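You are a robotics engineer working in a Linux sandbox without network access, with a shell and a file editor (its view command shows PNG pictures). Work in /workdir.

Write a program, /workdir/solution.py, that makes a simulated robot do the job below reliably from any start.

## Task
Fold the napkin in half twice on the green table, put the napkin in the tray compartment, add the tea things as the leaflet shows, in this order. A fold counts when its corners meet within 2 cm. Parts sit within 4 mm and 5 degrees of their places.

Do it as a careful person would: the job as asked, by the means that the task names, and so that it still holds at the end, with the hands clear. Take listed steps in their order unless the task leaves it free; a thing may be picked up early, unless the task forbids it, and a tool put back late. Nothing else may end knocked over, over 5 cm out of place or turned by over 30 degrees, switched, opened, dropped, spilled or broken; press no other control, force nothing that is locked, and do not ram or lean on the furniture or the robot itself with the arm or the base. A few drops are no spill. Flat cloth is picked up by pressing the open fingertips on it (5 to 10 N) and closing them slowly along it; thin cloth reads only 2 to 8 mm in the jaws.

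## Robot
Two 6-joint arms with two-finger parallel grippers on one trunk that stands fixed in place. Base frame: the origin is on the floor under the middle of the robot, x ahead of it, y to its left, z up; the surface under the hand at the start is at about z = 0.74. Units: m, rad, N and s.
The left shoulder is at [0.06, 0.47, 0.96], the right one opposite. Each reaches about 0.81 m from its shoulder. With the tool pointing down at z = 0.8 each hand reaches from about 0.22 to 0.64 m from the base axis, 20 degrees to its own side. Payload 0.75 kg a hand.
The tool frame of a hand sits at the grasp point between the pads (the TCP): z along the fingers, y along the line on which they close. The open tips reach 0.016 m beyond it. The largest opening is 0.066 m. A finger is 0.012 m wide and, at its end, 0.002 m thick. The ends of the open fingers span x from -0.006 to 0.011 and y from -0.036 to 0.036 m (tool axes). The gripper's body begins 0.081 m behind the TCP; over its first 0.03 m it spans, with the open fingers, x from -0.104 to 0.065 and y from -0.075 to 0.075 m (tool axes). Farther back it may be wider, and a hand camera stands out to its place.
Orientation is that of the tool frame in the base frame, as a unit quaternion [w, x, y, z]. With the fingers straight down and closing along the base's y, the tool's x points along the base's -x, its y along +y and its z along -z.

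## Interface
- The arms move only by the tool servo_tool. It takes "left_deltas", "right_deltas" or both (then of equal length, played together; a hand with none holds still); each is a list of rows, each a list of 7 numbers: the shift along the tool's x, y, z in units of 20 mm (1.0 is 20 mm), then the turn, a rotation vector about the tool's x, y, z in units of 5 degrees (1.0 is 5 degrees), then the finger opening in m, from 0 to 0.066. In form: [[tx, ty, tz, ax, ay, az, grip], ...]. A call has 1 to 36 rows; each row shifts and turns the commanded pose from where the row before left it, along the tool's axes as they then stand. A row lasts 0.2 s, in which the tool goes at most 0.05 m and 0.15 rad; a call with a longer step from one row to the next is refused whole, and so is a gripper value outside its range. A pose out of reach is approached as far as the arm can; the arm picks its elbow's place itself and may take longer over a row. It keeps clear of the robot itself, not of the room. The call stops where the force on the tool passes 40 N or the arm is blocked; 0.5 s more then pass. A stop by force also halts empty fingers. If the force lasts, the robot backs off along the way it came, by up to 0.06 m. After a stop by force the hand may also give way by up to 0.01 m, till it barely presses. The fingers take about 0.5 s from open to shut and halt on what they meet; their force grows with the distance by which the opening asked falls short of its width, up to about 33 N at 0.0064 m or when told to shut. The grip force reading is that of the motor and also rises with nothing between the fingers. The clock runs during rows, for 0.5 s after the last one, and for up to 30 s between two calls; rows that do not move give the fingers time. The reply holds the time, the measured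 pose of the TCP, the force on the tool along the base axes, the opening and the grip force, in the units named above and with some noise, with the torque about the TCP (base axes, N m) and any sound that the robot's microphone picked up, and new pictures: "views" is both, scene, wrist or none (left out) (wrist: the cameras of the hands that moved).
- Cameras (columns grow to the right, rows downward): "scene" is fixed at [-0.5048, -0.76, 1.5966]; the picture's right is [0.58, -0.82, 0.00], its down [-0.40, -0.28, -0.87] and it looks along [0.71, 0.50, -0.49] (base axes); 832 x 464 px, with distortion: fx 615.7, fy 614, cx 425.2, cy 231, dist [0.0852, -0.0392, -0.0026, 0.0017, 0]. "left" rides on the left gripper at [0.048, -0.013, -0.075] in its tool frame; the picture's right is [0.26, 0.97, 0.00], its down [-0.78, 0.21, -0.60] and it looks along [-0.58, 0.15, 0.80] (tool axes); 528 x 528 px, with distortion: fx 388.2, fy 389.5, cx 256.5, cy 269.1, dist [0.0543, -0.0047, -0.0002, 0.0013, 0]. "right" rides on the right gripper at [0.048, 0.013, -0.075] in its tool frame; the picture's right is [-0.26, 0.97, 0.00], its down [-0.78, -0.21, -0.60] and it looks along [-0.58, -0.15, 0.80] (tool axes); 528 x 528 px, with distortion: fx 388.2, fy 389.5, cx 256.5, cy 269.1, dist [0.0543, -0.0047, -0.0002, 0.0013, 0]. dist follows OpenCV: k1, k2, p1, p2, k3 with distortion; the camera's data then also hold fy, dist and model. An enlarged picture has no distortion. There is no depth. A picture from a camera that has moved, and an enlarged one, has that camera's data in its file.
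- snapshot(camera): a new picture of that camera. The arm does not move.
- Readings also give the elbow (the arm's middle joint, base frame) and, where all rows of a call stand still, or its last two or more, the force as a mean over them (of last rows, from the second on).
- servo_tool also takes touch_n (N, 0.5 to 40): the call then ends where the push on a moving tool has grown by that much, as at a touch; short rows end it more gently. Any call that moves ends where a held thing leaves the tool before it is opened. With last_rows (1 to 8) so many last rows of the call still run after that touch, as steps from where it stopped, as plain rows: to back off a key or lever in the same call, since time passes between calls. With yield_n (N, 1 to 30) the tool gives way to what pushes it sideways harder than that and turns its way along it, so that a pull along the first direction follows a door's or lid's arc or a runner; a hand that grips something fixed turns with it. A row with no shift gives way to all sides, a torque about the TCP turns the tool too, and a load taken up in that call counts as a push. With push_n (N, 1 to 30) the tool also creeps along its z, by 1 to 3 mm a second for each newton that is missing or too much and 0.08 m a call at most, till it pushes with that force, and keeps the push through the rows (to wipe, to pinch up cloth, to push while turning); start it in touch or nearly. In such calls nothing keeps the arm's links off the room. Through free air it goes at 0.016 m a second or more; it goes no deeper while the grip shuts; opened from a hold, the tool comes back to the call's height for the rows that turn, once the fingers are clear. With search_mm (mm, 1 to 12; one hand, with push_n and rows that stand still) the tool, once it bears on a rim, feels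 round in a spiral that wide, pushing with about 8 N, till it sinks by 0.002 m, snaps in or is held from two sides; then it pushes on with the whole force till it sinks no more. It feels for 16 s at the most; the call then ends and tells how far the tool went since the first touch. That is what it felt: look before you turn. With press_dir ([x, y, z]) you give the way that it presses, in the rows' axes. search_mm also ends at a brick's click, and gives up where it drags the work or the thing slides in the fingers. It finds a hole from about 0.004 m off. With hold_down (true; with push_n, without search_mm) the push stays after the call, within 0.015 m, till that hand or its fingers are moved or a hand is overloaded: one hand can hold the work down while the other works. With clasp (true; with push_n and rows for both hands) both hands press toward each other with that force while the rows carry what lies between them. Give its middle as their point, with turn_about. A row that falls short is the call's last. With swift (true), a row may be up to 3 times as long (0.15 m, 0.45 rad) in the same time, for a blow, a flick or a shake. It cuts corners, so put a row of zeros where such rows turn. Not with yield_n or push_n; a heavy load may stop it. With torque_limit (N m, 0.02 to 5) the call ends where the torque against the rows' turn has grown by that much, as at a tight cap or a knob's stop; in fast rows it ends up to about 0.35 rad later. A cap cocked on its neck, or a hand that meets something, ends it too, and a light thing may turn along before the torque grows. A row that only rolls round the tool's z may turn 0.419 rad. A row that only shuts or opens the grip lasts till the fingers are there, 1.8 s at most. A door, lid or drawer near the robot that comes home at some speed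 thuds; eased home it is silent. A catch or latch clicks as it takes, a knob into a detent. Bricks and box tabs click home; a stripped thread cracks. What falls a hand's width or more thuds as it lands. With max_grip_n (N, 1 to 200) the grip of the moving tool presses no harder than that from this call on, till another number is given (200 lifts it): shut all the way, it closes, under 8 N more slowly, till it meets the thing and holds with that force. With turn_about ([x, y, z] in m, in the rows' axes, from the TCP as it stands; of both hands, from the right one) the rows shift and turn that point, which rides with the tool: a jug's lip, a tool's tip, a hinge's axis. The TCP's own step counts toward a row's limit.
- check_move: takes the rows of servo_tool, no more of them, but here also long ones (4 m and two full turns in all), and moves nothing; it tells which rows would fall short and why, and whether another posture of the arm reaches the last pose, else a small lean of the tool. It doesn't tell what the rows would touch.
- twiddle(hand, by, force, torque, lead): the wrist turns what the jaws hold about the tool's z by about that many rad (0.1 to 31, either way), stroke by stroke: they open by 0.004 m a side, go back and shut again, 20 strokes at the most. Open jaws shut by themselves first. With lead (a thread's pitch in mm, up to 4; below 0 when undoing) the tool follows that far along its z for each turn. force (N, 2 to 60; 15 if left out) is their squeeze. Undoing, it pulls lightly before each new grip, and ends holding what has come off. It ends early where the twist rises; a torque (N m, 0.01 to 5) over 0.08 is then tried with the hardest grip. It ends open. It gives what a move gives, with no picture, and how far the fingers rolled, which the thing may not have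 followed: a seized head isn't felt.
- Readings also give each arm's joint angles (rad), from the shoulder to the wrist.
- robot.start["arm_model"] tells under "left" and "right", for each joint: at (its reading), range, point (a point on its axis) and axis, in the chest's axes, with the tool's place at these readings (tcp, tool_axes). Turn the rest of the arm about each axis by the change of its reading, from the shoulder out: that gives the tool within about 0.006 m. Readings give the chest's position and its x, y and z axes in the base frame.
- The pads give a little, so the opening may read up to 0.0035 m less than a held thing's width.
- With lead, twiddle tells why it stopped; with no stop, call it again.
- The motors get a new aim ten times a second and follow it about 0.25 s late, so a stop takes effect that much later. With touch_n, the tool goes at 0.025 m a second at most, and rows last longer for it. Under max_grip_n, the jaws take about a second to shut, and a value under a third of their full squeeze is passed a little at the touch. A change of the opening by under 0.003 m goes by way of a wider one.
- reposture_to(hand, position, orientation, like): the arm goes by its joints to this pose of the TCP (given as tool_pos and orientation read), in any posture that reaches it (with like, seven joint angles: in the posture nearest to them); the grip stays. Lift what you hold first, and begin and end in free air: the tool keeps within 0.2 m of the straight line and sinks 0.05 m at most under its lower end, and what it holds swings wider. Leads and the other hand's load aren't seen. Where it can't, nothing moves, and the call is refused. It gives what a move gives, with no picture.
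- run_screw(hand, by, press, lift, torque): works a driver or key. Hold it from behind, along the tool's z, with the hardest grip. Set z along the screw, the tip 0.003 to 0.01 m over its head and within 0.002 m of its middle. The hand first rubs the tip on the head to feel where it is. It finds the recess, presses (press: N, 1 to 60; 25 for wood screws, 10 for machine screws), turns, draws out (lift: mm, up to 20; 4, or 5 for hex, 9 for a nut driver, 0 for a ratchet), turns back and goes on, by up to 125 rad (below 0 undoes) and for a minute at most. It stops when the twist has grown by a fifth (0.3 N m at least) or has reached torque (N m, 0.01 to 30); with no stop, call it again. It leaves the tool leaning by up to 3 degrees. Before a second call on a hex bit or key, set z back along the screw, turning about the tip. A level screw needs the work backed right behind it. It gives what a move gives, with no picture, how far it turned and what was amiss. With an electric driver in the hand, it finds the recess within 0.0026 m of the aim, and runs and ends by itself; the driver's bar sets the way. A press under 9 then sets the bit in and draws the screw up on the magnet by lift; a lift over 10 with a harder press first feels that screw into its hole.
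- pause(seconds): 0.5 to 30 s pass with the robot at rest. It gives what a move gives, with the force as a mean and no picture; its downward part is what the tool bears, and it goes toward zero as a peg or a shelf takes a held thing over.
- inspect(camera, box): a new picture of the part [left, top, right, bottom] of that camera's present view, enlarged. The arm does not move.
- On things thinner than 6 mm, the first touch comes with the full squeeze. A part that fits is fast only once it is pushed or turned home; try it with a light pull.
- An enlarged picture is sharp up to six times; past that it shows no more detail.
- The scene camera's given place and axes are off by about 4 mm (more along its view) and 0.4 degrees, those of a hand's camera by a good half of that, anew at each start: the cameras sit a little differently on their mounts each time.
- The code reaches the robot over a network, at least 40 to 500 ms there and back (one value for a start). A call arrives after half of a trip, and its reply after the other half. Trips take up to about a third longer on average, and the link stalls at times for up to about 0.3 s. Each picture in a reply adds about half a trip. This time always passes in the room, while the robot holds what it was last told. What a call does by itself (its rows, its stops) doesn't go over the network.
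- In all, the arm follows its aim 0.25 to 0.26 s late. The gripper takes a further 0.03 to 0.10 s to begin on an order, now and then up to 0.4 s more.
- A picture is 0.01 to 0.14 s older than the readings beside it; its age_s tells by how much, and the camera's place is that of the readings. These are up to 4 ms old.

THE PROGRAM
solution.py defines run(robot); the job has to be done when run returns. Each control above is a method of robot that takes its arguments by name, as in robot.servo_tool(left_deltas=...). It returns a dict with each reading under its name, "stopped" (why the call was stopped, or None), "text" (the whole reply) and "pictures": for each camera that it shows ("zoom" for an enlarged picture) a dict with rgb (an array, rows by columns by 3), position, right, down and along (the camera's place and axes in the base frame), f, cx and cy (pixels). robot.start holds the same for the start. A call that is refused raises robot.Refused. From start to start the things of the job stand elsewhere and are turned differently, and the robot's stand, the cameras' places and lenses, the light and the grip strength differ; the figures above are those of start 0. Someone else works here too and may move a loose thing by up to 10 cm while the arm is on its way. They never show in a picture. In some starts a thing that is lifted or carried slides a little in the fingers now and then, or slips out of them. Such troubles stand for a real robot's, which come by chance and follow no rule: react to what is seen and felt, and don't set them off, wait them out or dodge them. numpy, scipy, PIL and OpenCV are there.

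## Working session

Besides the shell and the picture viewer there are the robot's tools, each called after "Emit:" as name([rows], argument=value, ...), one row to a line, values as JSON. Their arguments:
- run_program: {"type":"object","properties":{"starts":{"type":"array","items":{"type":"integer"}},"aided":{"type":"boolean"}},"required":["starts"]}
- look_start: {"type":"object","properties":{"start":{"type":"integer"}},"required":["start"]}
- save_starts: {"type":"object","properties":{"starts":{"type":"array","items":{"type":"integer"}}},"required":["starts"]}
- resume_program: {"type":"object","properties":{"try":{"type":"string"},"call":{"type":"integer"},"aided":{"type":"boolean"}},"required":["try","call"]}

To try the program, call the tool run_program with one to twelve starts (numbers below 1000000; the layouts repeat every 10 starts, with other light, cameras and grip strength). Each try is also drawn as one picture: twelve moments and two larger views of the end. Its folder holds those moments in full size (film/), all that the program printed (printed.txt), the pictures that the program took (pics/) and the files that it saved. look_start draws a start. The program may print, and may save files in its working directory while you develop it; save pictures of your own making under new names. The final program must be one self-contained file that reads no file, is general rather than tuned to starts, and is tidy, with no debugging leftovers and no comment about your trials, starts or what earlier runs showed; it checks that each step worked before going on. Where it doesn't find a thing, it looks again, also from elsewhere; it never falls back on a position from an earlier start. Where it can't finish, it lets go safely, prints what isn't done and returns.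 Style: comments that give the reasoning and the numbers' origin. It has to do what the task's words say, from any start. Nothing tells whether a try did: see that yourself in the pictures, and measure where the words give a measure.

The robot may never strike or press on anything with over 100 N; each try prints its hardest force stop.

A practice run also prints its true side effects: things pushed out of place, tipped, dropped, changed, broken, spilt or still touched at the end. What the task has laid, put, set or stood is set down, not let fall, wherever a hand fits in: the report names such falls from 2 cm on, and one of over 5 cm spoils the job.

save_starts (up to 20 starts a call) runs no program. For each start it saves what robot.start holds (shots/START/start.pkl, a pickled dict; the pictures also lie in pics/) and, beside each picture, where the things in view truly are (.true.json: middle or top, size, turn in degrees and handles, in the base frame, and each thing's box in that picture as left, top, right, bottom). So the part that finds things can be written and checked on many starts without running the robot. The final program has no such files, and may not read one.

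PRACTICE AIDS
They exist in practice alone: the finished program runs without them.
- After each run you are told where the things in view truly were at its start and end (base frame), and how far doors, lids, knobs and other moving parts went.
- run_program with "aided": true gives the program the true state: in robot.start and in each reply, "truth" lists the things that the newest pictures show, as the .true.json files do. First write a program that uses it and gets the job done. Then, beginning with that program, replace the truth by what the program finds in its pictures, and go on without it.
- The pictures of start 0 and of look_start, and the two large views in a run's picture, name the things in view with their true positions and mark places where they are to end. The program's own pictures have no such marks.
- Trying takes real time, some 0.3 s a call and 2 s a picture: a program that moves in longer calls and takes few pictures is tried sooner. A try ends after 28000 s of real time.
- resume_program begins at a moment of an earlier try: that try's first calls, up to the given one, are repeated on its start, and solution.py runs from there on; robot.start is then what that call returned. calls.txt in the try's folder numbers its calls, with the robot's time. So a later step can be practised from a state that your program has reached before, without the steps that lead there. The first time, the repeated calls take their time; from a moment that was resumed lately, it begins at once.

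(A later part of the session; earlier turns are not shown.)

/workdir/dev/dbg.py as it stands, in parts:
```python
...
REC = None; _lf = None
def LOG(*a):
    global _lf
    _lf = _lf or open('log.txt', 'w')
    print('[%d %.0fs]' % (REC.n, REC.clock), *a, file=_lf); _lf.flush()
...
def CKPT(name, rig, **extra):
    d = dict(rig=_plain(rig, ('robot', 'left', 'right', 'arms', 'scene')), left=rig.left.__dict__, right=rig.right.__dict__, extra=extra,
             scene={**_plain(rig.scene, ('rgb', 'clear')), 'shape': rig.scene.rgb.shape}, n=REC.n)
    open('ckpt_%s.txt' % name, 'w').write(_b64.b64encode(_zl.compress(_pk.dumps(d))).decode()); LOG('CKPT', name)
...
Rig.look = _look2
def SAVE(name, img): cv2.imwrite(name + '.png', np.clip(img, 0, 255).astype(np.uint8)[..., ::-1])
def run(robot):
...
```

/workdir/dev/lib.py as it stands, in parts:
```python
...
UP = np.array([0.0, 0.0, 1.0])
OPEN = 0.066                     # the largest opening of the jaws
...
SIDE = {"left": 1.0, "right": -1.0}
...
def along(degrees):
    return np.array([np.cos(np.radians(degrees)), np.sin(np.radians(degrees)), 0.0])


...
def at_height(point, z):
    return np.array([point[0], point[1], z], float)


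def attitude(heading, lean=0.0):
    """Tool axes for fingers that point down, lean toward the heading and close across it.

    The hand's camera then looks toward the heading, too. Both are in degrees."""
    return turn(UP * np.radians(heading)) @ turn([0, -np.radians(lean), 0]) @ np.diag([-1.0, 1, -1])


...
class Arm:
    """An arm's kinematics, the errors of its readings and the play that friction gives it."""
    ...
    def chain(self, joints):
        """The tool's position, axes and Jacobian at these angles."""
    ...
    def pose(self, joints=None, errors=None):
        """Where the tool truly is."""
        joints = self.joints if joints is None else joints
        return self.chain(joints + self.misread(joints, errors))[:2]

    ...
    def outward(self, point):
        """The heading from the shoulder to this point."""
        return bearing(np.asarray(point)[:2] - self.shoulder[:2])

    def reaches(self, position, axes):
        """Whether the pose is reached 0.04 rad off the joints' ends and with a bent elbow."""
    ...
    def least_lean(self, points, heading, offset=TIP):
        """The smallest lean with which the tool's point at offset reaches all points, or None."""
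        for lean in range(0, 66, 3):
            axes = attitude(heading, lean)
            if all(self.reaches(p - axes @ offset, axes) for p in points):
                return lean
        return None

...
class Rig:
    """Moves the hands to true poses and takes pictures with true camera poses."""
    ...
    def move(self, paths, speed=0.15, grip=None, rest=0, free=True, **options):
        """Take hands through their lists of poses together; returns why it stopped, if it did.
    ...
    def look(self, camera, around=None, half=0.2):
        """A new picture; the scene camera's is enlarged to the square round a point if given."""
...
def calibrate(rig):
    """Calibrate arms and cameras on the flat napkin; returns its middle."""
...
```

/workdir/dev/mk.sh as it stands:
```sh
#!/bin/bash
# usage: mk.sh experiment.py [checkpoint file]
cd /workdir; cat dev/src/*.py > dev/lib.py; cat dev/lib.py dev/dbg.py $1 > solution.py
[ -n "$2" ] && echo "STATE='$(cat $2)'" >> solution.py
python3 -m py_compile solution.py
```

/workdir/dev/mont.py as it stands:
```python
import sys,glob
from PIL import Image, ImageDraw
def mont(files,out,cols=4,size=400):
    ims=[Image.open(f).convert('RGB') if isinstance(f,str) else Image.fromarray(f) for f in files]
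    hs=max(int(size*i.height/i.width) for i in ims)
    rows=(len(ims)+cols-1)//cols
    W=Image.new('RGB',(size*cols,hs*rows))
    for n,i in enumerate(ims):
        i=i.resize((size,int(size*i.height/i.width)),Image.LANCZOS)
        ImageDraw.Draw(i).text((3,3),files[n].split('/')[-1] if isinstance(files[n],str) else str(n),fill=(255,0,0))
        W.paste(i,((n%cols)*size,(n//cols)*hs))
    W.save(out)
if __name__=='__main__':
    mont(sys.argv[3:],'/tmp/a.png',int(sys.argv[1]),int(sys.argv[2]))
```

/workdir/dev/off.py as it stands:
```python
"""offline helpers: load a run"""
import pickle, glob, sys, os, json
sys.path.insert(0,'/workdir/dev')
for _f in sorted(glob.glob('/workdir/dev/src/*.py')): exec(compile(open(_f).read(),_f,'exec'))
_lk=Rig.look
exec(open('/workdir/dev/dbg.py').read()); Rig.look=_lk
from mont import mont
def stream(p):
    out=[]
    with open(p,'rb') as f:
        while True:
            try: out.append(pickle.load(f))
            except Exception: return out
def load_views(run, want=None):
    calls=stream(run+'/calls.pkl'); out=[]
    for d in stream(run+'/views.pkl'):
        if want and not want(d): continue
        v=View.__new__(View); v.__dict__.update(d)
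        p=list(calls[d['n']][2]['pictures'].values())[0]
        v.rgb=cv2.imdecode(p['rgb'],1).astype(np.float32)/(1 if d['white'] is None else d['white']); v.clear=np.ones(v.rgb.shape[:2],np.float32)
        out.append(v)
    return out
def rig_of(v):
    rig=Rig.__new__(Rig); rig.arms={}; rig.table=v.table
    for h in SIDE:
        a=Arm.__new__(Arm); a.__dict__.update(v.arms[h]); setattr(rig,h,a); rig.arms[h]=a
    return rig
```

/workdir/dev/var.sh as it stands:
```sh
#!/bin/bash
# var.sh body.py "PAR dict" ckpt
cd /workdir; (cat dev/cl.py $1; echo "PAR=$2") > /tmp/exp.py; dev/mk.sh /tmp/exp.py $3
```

View /tmp/a.png

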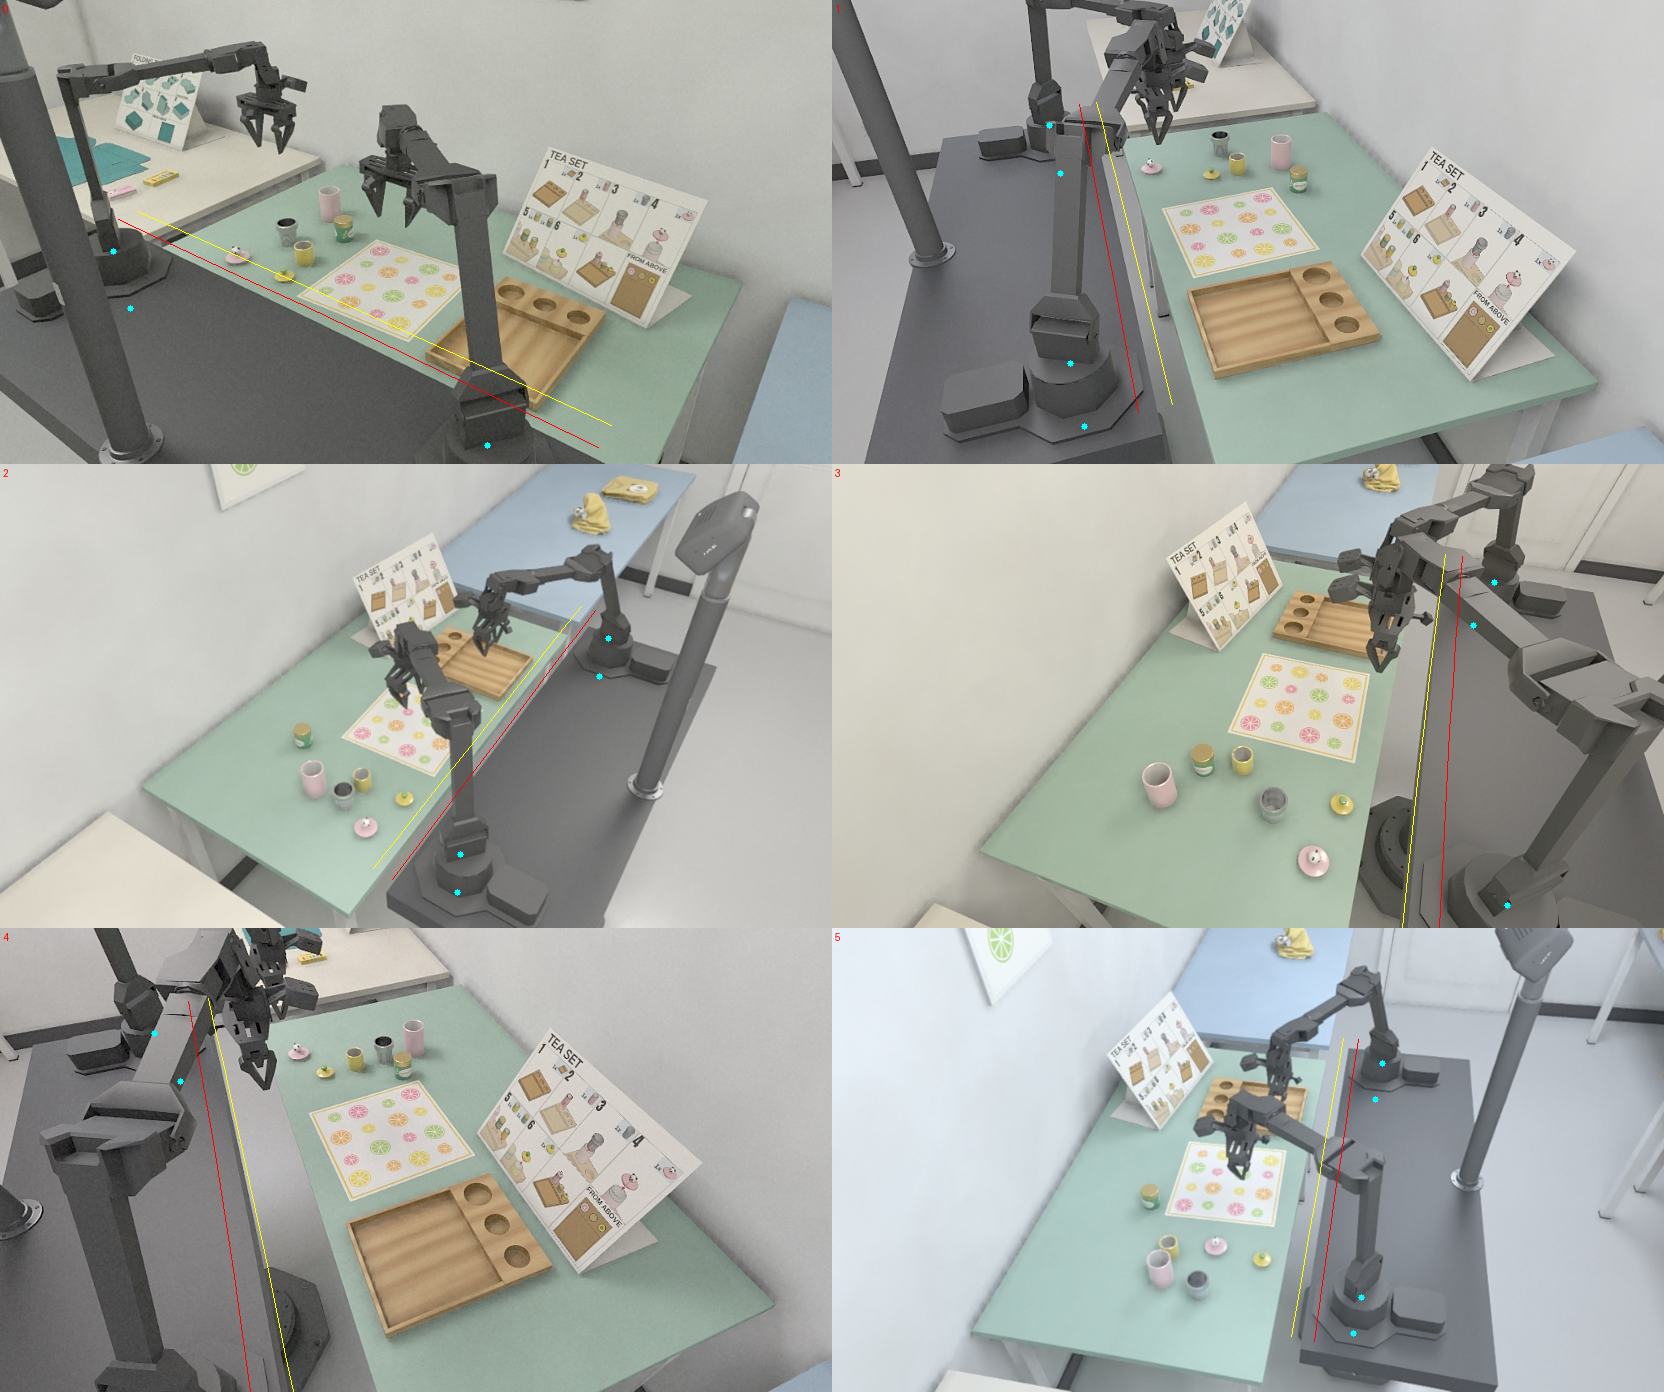

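```bash
cd /workdir && python3 - <<'E'
s=open('dev/dbg.py').read()
s=s.replace("def SAVE(","""_settle = Arm.settle
def _settle2(a):
    miss = a.chain(a.joints)[0] - a.chain(a.goal)[0] if hasattr(a, 'goal') else np.zeros(3)
    _settle(a)
    if REC:
        with open('settle.pkl', 'ab') as f: _pk.dump((REC.n, a.name, a.joints, a.aim, a.ahead, a.bias, a.chain(a.joints)[2][2], miss), f)
Arm.settle = _settle2
def SAVE(""")
open('dev/dbg.py','w').write(s)
E
cat > dev/e17b.py <<'E'
def main(robot):
    rig=Rig(robot); m=calibrate(rig); L,R=rig.left,rig.right; CKPT('cal',rig,middle=m); rig.look('scene')
    def go(g):
        g={a:[p] for a,p in g.items() if a.reaches(*p)}
        if not g: return LOG('no reach')
        rig.move(g,speed=0.2,rest=2,grip=OPEN)
        for a in g: rig.look(a.name)
    go({a:(m+[-0.06,0.18*SIDE[a.name],0.25],attitude(-75*SIDE[a.name])) for a in (L,R)})
    T=at_height(REC.truth['bamboo tea tray']['centre'],rig.table)
    go({R:(T+[-0.12,0,0.28],attitude(10,-10)),L:(np.array([0.27,0.36,1.0]),attitude(-15,-5))})
    go({R:(T+[0.06,-0.13,0.24],attitude(90,-5)),L:(np.array([0.5,0.52,0.99]),attitude(-90,-5))})
    names=['pink tea beaker','steel tea strainer','panda lid','green tea caddy','yellow sugar pot','yellow sugar lid']
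    for k,n in enumerate(names):
        t=REC.truth[n]; top=np.array(t['centre']); top[2]=2*top[2]-0.74; hd=L.outward(top)+(0,30,-30)[k%3]*(top[0]<0.6); A=attitude(hd,L.least_lean([top-UP*0.03],hd) or 0)
        q=T+[0.12,0.08*(1-k%3),0.024]; h2=(20,-50,60)[k%3] if k>2 else 10
        gl=(top+UP*0.05-along(hd)*0.0,A); gr=(q+UP*0.08-along(h2)*0.02,attitude(h2,R.least_lean([q],h2) or 0))
        rig.move({L:[(at_height(L.pose()[0],0.9),L.pose()[1]),(at_height(gl[0],0.9),A)]},speed=0.2)
        go({L:gl,R:gr})
E
dev/var.sh dev/e17b.py "dict()"
```

```text
(no output)
```

Emit:
run_program(starts=[3,4,5,7,8,9], aided=true)

```text
start 3: the program ran to its end; ended at 60 s after 44 calls; force stops 0; side effects: none; picture: runs/024_start3/film.png
truly, at the start (base frame, m): napkin middle [0.474, 0.04, 0.74], its own corners [[0.306, 0.191, 0.74], [0.323, -0.128, 0.74], [0.642, -0.111, 0.74], [0.625, 0.208, 0.74]], 100% lying open; green table top [0.614, 0.0, 0.74], turned -90.0 degrees; tray compartment top [0.418, -0.315, 0.746], turned -90.0 degrees; pink tea beaker middle [0.556, 0.408, 0.785], turned -96.0 degrees; steel tea strainer middle [0.455, 0.405, 0.773], turned -81.0 degrees; panda lid middle [0.361, 0.439, 0.759], turned -78.0 degrees; green tea caddy middle [0.701, 0.286, 0.771], turned -100.0 degrees; yellow sugar pot middle [0.455, 0.327, 0.766], turned -74.0 degrees; yellow sugar lid middle [0.329, 0.306, 0.755], turned -61.0 degrees
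truly, at the end (base frame, m): napkin middle [0.474, 0.04, 0.74], its own corners [[0.306, 0.191, 0.74], [0.323, -0.128, 0.74], [0.642, -0.111, 0.74], [0.625, 0.208, 0.74]], 100% lying open; green table top [0.614, 0.0, 0.74], turned -90.0 degrees; tray compartment top [0.418, -0.315, 0.746], turned -90.0 degrees; pink tea beaker middle [0.556, 0.408, 0.785], turned -96.0 degrees; steel tea strainer middle [0.455, 0.405, 0.773], turned -81.0 degrees; panda lid middle [0.361, 0.439, 0.759], turned -78.0 degrees; green tea caddy middle [0.701, 0.286, 0.771], turned -100.0 degrees; yellow sugar pot middle [0.455, 0.327, 0.766], turned -74.0 degrees; yellow sugar lid middle [0.329, 0.306, 0.755], turned -61.0 degrees; bamboo tea tray middle [0.466, -0.315, 0.752], turned -90.0 degrees; tea tray leaflet middle [0.793, -0.405, 0.873], turned -97.0 degrees
olve
    raise Trouble(f"the {self.name} hand can't reach {np.round(position, 3)}")
<run_path>.Trouble: the left hand can't reach [0.701 0.286 0.9  ]

start 4: the program ran to its end; ended at 81 s after 55 calls; force stops 0; side effects: none; picture: runs/024_start4/film.png
truly, at the start (base frame, m): napkin middle [0.474, 0.04, 0.74], its own corners [[0.306, 0.191, 0.74], [0.323, -0.128, 0.74], [0.642, -0.112, 0.74], [0.625, 0.208, 0.74]], 100% lying open; green table top [0.614, 0.0, 0.74], turned -90.0 degrees; tray compartment top [0.418, -0.315, 0.746], turned -90.0 degrees; pink tea beaker middle [0.71, 0.292, 0.785], turned -128.0 degrees; steel tea strainer middle [0.466, 0.376, 0.773], turned -95.0 degrees; panda lid middle [0.334, 0.383, 0.759], turned -76.0 degrees; green tea caddy middle [0.618, 0.296, 0.771], turned -114.0 degrees; yellow sugar pot middle [0.498, 0.294, 0.766], turned -117.0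 degrees; yellow sugar lid middle [0.408, 0.267, 0.755], turned -85.0 degrees; bamboo tea tray middle [0.466, -0.315, 0.752], turned -90.0 degrees; pink sticker tin middle [0.384, 1.035, 0.748], turned -6.0 degrees
truly, at the end (base frame, m): napkin middle [0.474, 0.04, 0.74], its own corners [[0.306, 0.191, 0.74], [0.323, -0.128, 0.74], [0.642, -0.112, 0.74], [0.625, 0.208, 0.74]], 100% lying open; green table top [0.614, 0.0, 0.74], turned -90.0 degrees; pink tea beaker middle [0.71, 0.292, 0.785], turned -128.0 degrees; steel tea strainer middle [0.466, 0.376, 0.773], turned -95.0 degrees; panda lid middle [0.334, 0.383, 0.759], turned -76.0 degrees; green tea caddy middle [0.618, 0.296, 0.771], turned -114.0 degrees; yellow sugar pot middle [0.498, 0.294, 0.766], turned -117.0 degrees; yellow sugar lid middle [0.408, 0.267, 0.755], turned -85.0 degrees; bamboo tea tray middle [0.466, -0.315, 0.752], turned -90.0 degrees; tea tray leaflet middle [0.81, -0.388, 0.873], turned -86.0 degrees

start 5: the program ran to its end; ended at 74 s after 55 calls; force stops 0; side effects: none; picture: runs/024_start5/film.png
truly, at the start (base frame, m): napkin middle [0.474, 0.04, 0.74], its own corners [[0.306, 0.191, 0.74], [0.323, -0.128, 0.74], [0.642, -0.112, 0.74], [0.625, 0.208, 0.74]], 100% lying open; green table top [0.614, 0.0, 0.74], turned -90.0 degrees; tray compartment top [0.418, -0.315, 0.746], turned -90.0 degrees; pink tea beaker middle [0.688, 0.423, 0.785], turned -65.0 degrees; steel tea strainer middle [0.447, 0.383, 0.773], turned -95.0 degrees; panda lid middle [0.341, 0.452, 0.759], turned -100.0 degrees; green tea caddy middle [0.634, 0.325, 0.771], turned -69.0 degrees; yellow sugar pot middle [0.551, 0.292, 0.766], turned -107.0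 degrees; yellow sugar lid middle [0.313, 0.313, 0.755], turned -55.0 degrees; bamboo tea tray middle [0.466, -0.315, 0.752], turned -90.0 degrees
truly, at the end (base frame, m): napkin middle [0.474, 0.04, 0.74], its own corners [[0.306, 0.191, 0.74], [0.323, -0.128, 0.74], [0.642, -0.112, 0.74], [0.625, 0.208, 0.74]], 100% lying open; green table top [0.614, 0.0, 0.74], turned -90.0 degrees; tray compartment top [0.418, -0.315, 0.746], turned -90.0 degrees; pink tea beaker middle [0.688, 0.423, 0.785], turned -65.0 degrees; steel tea strainer middle [0.447, 0.383, 0.773], turned -95.0 degrees; panda lid middle [0.341, 0.452, 0.759], turned -100.0 degrees; green tea caddy middle [0.634, 0.325, 0.771], turned -69.0 degrees; yellow sugar pot middle [0.551, 0.292, 0.766], turned -107.0 degrees; yellow sugar lid middle [0.313, 0.313, 0.755], turned -55.0 degrees; bamboo tea tray middle [0.466, -0.315, 0.752], turned -90.0 degrees; tea tray leaflet middle [0.825, -0.291, 0.873], turned -100.0 degrees

start 7: the program ran to its end; ended at 87 s after 55 calls; force stops 1, the hardest at 40 N; side effects: none; picture: runs/024_start7/film.png
truly, at the start (base frame, m): napkin middle [0.474, 0.04, 0.74], its own corners [[0.306, 0.191, 0.74], [0.323, -0.128, 0.74], [0.642, -0.112, 0.74], [0.625, 0.208, 0.74]], 100% lying open; green table top [0.614, 0.0, 0.74], turned -90.0 degrees; tray compartment top [0.418, -0.315, 0.746], turned -90.0 degrees; pink tea beaker middle [0.653, 0.32, 0.785], turned -66.0 degrees; steel tea strainer middle [0.476, 0.462, 0.773], turned -65.0 degrees; panda lid middle [0.352, 0.458, 0.759], turned -77.0 degrees; green tea caddy middle [0.695, 0.218, 0.771], turned -115.0 degrees; yellow sugar pot middle [0.521, 0.311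, 0.766], turned -124.0 degrees; yellow sugar lid middle [0.407, 0.279, 0.755], turned -113.0 degrees; bamboo tea tray middle [0.466, -0.315, 0.752], turned -90.0 degrees; pink sticker tin middle [0.384, 1.035, 0.748], turned -6.0 degrees; yellow crayon pack middle [0.524, 1.03, 0.748], turned 5.0 degrees
truly, at the end (base frame, m): napkin middle [0.474, 0.04, 0.74], its own corners [[0.306, 0.191, 0.74], [0.323, -0.128, 0.74], [0.642, -0.112, 0.74], [0.625, 0.208, 0.74]], 100% lying open; green table top [0.614, 0.0, 0.74], turned -90.0 degrees; tray compartment top [0.418, -0.315, 0.746], turned -90.0 degrees; pink tea beaker middle [0.653, 0.32, 0.785], turned -66.0 degrees; steel tea strainer middle [0.476, 0.462, 0.773], turned -65.0 degrees; panda lid middle [0.366, 0.385, 0.759], turned -78.0 degrees; green tea caddy middle [0.695, 0.218, 0.771], turned -115.0 degrees; yellow sugar pot middle [0.521, 0.311, 0.766], turned -124.0 degrees; yellow sugar lid middle [0.407, 0.279, 0.755], turned -113.0 degrees; bamboo tea tray middle [0.466, -0.315, 0.752], turned -90.0 degrees; tea tray leaflet middle [0.793, -0.405, 0.873], turned -97.0 degrees

start 8: the program ran to its end; ended at 48 s after 32 calls; force stops 0; side effects: none; picture: runs/024_start8/film.png
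truly, at the start (base frame, m): napkin middle [0.524, 0.04, 0.74], its own corners [[0.356, 0.191, 0.74], [0.373, -0.128, 0.74], [0.692, -0.112, 0.74], [0.675, 0.208, 0.74]], 100% lying open; green table top [0.664, 0.0, 0.74], turned -90.0 degrees; tray compartment top [0.468, -0.315, 0.746], turned -90.0 degrees; pink tea beaker middle [0.713, 0.334, 0.785], turned -111.0 degrees; steel tea strainer middle [0.618, 0.33, 0.773], turned -75.0 degrees; panda lid middle [0.391, 0.447, 0.759], turned -68.0 degrees; green tea caddy middle [0.643, 0.245, 0.771], turned -85.0 degrees; yellow sugar pot middle [0.53, 0.33, 0.766], turned -115.0 degrees; yellow sugar lid middle [0.438, 0.332, 0.755], turned -86.0 degrees
truly, at the end (base frame, m): napkin middle [0.524, 0.04, 0.74], its own corners [[0.356, 0.191, 0.74], [0.373, -0.128, 0.74], [0.692, -0.112, 0.74], [0.675, 0.208, 0.74]], 100% lying open; green table top [0.664, 0.0, 0.74], turned -90.0 degrees; tray compartment top [0.468, -0.315, 0.746], turned -90.0 degrees; pink tea beaker middle [0.713, 0.334, 0.785], turned -111.0 degrees; steel tea strainer middle [0.618, 0.33, 0.773], turned -75.0 degrees; panda lid middle [0.391, 0.447, 0.759], turned -68.0 degrees; green tea caddy middle [0.643, 0.245, 0.771], turned -85.0 degrees; yellow sugar pot middle [0.53, 0.33, 0.766], turned -115.0 degrees; yellow sugar lid middle [0.438, 0.332, 0.755], turned -86.0 degrees; bamboo tea tray middle [0.516, -0.315, 0.752], turned -90.0 degrees; tea tray leaflet middle [0.824, -0.258, 0.873], turned -90.0 degrees
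olve
    raise Trouble(f"the {self.name} hand can't reach {np.round(position, 3)}")
<run_path>.Trouble: the left hand can't reach [0.713 0.334 0.9  ]

start 9: the program ran to its end; ended at 82 s after 55 calls; force stops 0; side effects: none; picture: runs/024_start9/film.png
truly, at the start (base frame, m): napkin middle [0.474, 0.04, 0.74], its own corners [[0.306, 0.191, 0.74], [0.323, -0.128, 0.74], [0.642, -0.111, 0.74], [0.625, 0.208, 0.74]], 100% lying open; green table top [0.614, 0.0, 0.74], turned -90.0 degrees; tray compartment top [0.418, -0.315, 0.746], turned -90.0 degrees; pink tea beaker middle [0.563, 0.424, 0.785], turned -96.0 degrees; steel tea strainer middle [0.457, 0.449, 0.773], turned -102.0 degrees; panda lid middle [0.45, 0.297, 0.759], turned -70.0 degrees; green tea caddy middle [0.674, 0.174, 0.771], turned -107.0 degrees; yellow sugar pot middle [0.568, 0.339, 0.766], turned -99.0 degrees; yellow sugar lid middle [0.317, 0.316, 0.755], turned -110.0 degrees; bamboo tea tray middle [0.466, -0.315, 0.752], turned -90.0 degrees
truly, at the end (base frame, m): napkin middle [0.474, 0.04, 0.74], its own corners [[0.306, 0.191, 0.74], [0.323, -0.128, 0.74], [0.642, -0.111, 0.74], [0.625, 0.208, 0.74]], 100% lying open; green table top [0.614, 0.0, 0.74], turned -90.0 degrees; tray compartment top [0.418, -0.315, 0.746], turned -90.0 degrees; pink tea beaker middle [0.563, 0.424, 0.785], turned -96.0 degrees; steel tea strainer middle [0.457, 0.449, 0.773], turned -102.0 degrees; panda lid middle [0.45, 0.297, 0.759], turned -70.0 degrees; green tea caddy middle [0.674, 0.174, 0.771], turned -107.0 degrees; yellow sugar pot middle [0.568, 0.339, 0.766], turned -99.0 degrees; yellow sugar lid middle [0.317, 0.316, 0.755], turned -110.0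 degrees; bamboo tea tray middle [0.466, -0.315, 0.752], turned -90.0 degrees; tea tray leaflet middle [0.804, -0.367, 0.873], turned -101.0 degrees
```

```bash
cd /workdir; tail -n 3 runs/024*/log.txt | cut -c1-150; cat > /tmp/t.py <<'E'
exec(open('/workdir/dev/off.py').read())
V=load_views('runs/024_start3',lambda d:d['caller'][-1]=='go')
mont([np.clip(v.rgb,0,255).astype(np.uint8) for v in V],'/tmp/a.png',6,330)
E
python3 /tmp/t.py
```

```text
==> runs/024_start3/log.txt <==
<run_path>.Trouble: the left hand can't reach [0.701 0.286 0.9  ]

[44 59s] real time 117.6560332775116 cpu 9.872172101

==> runs/024_start4/log.txt <==
[22 25s] CKPT cal
[55 81s] real time 148.5457067489624 cpu 9.832380488

==> runs/024_start5/log.txt <==
[22 22s] CKPT cal
[55 74s] real time 136.02300381660461 cpu 10.045689407

==> runs/024_start7/log.txt <==
[22 28s] CKPT cal
[48 74s] STOPPED stopped in row 4 (left hand): the force on the tool passed its limit at 40 N (the readings are from after the stop); the commanded po
[55 87s] real time 152.20737886428833 cpu 9.353910355

==> runs/024_start8/log.txt <==
<run_path>.Trouble: the left hand can't reach [0.713 0.334 0.9  ]

[32 47s] real time 94.60493612289429 cpu 9.055631531

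==> runs/024_start9/log.txt <==
[22 25s] CKPT cal
[55 82s] real time 149.99866819381714 cpu 9.8263965
```

View /tmp/a.png

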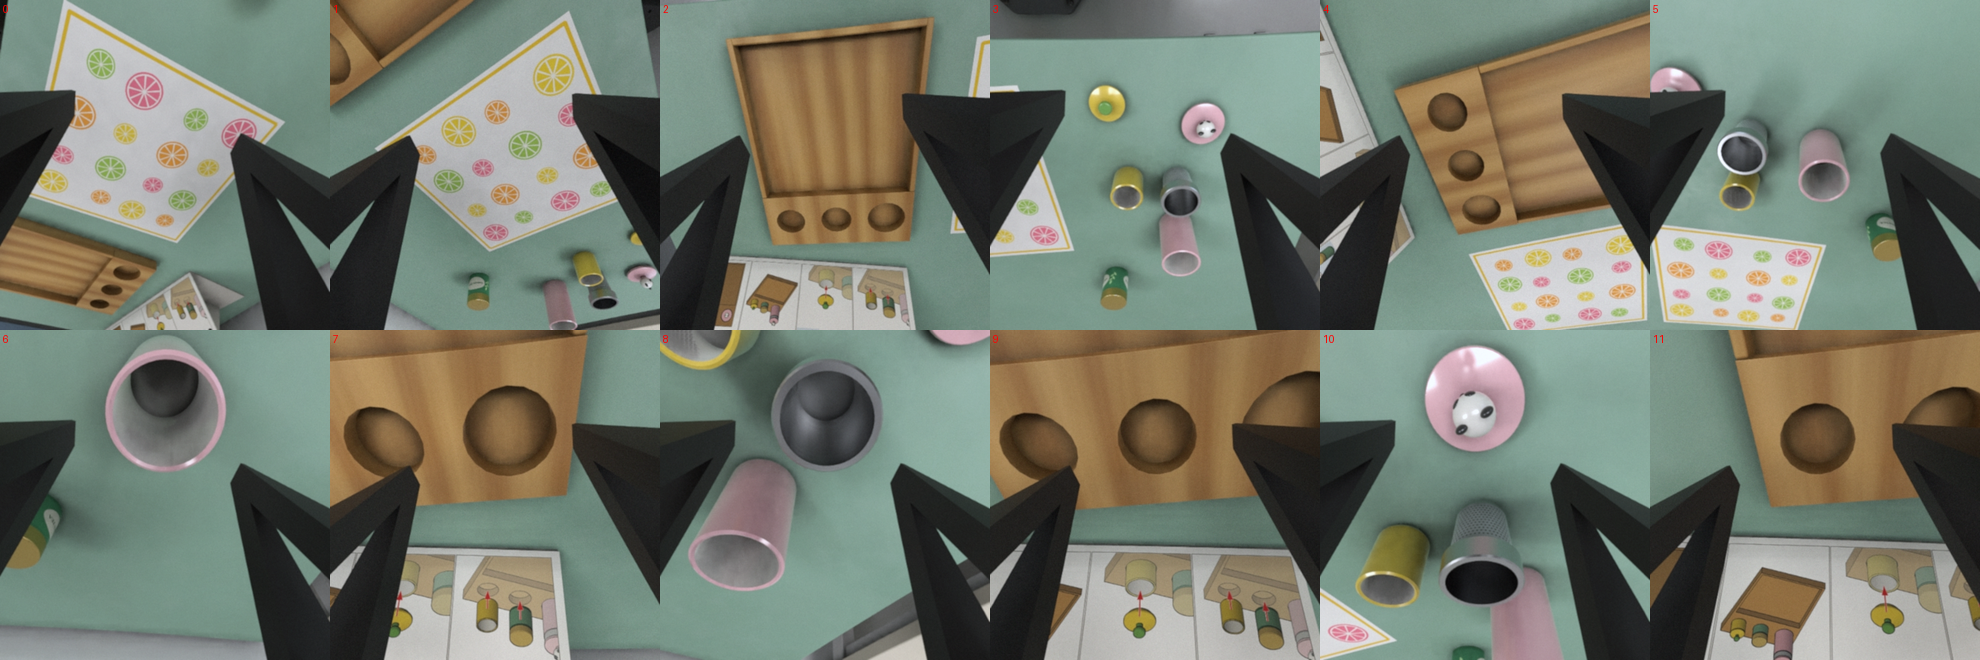

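```bash
cd /workdir; ls; ls dev dev/src runs; cat dev/src/a_geom.py
```

```text
__pycache__
dev
pics
runs
shots
solution.py
start0
dev:
M.npy
cal.py
cl.py
dbg.py
e1.py
e10b.py
e11b.py
e12b.py
e13b.py
e14b.py
e15b.py
e16b.py
e17b.py
e2.py
e3.py
e4.py
e5.py
e6.py
e7.py
e8.py
e9b.py
fit.py
last.sh
lib.py
lib0.py
mk.sh
mont.py
off.py
src
tp.pkl
truepose.py
var.sh

dev/src:
a_geom.py
b_arm.py
c_calib.py

runs:
002_start8
003_start0
003_start1
003_start2
004_start0
005_start0
005_start1
005_start2
006_start0
006_start8
007_start1
008_start1
009_start1
010_start1
011_start1
012_start1
013_start1
014_start1
015_start1
016_start1
017_start1
018_start1
019_start1
020_start1
021_start1
022_start1
023_start1
024_start3
024_start4
024_start5
024_start7
024_start8
024_start9
import cv2
import numpy as np

UP = np.array([0.0, 0.0, 1.0])
OPEN = 0.066                     # the largest opening of the jaws
TIP = np.array([0.003, 0.0, 0.016])  # midway between the fingers' ends, in tool axes
SIDE = {"left": 1.0, "right": -1.0}


class Trouble(Exception):
    """A step could not be done; the text says which and why."""


# ---------------------------------------------------------------- geometry

def norm(v):
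    return float(np.linalg.norm(v))


def unit(v):
    return v / np.maximum(np.linalg.norm(v, axis=-1, keepdims=True), 1e-12)


def turn(vector):
    """The rotation matrix of a rotation vector."""
    return cv2.Rodrigues(np.asarray(vector, float))[0]


def turn_of(matrix):
    """The rotation vector of a rotation matrix."""
    return cv2.Rodrigues(np.ascontiguousarray(matrix))[0].ravel()


def along(degrees):
    return np.array([np.cos(np.radians(degrees)), np.sin(np.radians(degrees)), 0.0])


def bearing(v):
    return float(np.degrees(np.arctan2(v[1], v[0])))


def wrap(degrees, period=360.0):
    return (degrees + period / 2) % period - period / 2


def at_height(point, z):
    return np.array([point[0], point[1], z], float)


def attitude(heading, lean=0.0):
    """Tool axes for fingers that point down, lean toward the heading and close across it.

    The hand's camera then looks toward the heading, too. Both are in degrees."""
    return turn(UP * np.radians(heading)) @ turn([0, -np.radians(lean), 0]) @ np.diag([-1.0, 1, -1])


def best_fit(misfit, x, tolerance, rounds=6, prior=None, spread=None):
    """Gauss-Newton fit in which misfits far beyond the tolerance count ever less.

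    The parameters are drawn toward prior (the first guess if left out) by their spread."""
    x = np.array(x, float)
    prior = x.copy() if prior is None else prior
    pull = np.ones(len(x)) if spread is None else np.asarray(spread, float) ** -2.0
    for _ in range(rounds):
        now = misfit(x)
        slopes = np.array([(misfit(x + step) - now) / 1e-5 for step in 1e-5 * np.eye(len(x))])
        weights = 1 / (1 + (now / max(tolerance, 1.5 * np.median(np.abs(now)))) ** 2)
        x -= np.linalg.solve(slopes * weights @ slopes.T + np.diag(pull),
                             slopes * weights @ now + pull * (x - prior))
    return x


class Grid:
    """A level raster on which pictures are laid out as if seen from straight above."""

    def __init__(self, middle, half, step):
        self.step, self.size = step, int(round(2 * half / step)) + 1
        self.origin = np.asarray(middle, float) - [half, half, 0]

    def point(self, cell):
        cell = np.asarray(cell, float)
        return self.origin + self.step * np.concatenate([cell, 0 * cell[..., :1]], -1)

    def cell(self, point):
        return (np.asarray(point)[..., :2] - self.origin[:2]) / self.step

    def points(self):
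        return self.point(np.stack(np.meshgrid(*[np.arange(self.size)] * 2), -1))

    def disc(self, diameter):
        size = int(diameter / self.step) | 1
        return cv2.getStructuringElement(cv2.MORPH_ELLIPSE, (size, size))


class View:
    """A picture, its lens, and its camera's pose both as read and as corrected."""

    def __init__(self, camera, picture):
        self.camera = camera
        self.rgb = np.asarray(picture["rgb"], np.float32)
        self.focal = np.array([picture["f"], picture.get("fy", picture["f"])], float)
        self.centre = np.array([picture["cx"], picture["cy"]], float)
        self.dist = np.array(picture.get("dist", np.zeros(5)), float)
        u, _, v = np.linalg.svd(np.array([picture[k] for k in ("right", "down", "along")], float).T)
        self.read = (np.array(picture["position"], float), u @ v)
        self.place, self.axes = self.read
        self.joints = None       # of the arm that carries the camera
        self.clear = np.ones(self.rgb.shape[:2], np.float32)  # 0 where the robot hides the view

    def project(self, points, pose=None):
        place, axes = pose or (self.place, self.axes)
        c = (np.asarray(points, float) - place) @ axes
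        x, y = (c[..., k] / np.maximum(c[..., 2], 1e-3) for k in (0, 1))
        k1, k2, p1, p2, k3 = self.dist
        r2 = np.minimum(x * x + y * y, 1.5)  # the lens formula only holds inside the picture
        radial = 1 + r2 * (k1 + r2 * (k2 + r2 * k3))
        xc, yc = np.clip(x, -1.3, 1.3), np.clip(y, -1.3, 1.3)
        u = x * radial + 2 * p1 * xc * yc + p2 * (r2 + 2 * xc * xc)
        v = y * radial + 2 * p2 * xc * yc + p1 * (r2 + 2 * yc * yc)
        return np.stack([u, v], -1) * self.focal + self.centre

    def sample(self, pixels, image=None):
        """The image's values at a 2-d array of pixels; 0 outside the picture."""
        pixels = np.clip(pixels, -9999, 9999).astype(np.float32)
        return cv2.remap(self.rgb if image is None else image, pixels, None, cv2.INTER_LINEAR)

    def from_above(self, grid):
        """The picture laid out on the grid, and which cells it really shows."""
        pixels = self.project(grid.points())
        return self.sample(pixels), self.sample(pixels, self.clear) > 0.99

    def normals(self, points, tangents, pose=None):
        """Pixels of outline points, and the directions across the outline there."""
        pixels = self.project(points, pose)
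        run = unit(self.project(points + 1e-4 * unit(tangents), pose) - pixels)
        return pixels, np.stack([-run[..., 1], run[..., 0]], -1)
```

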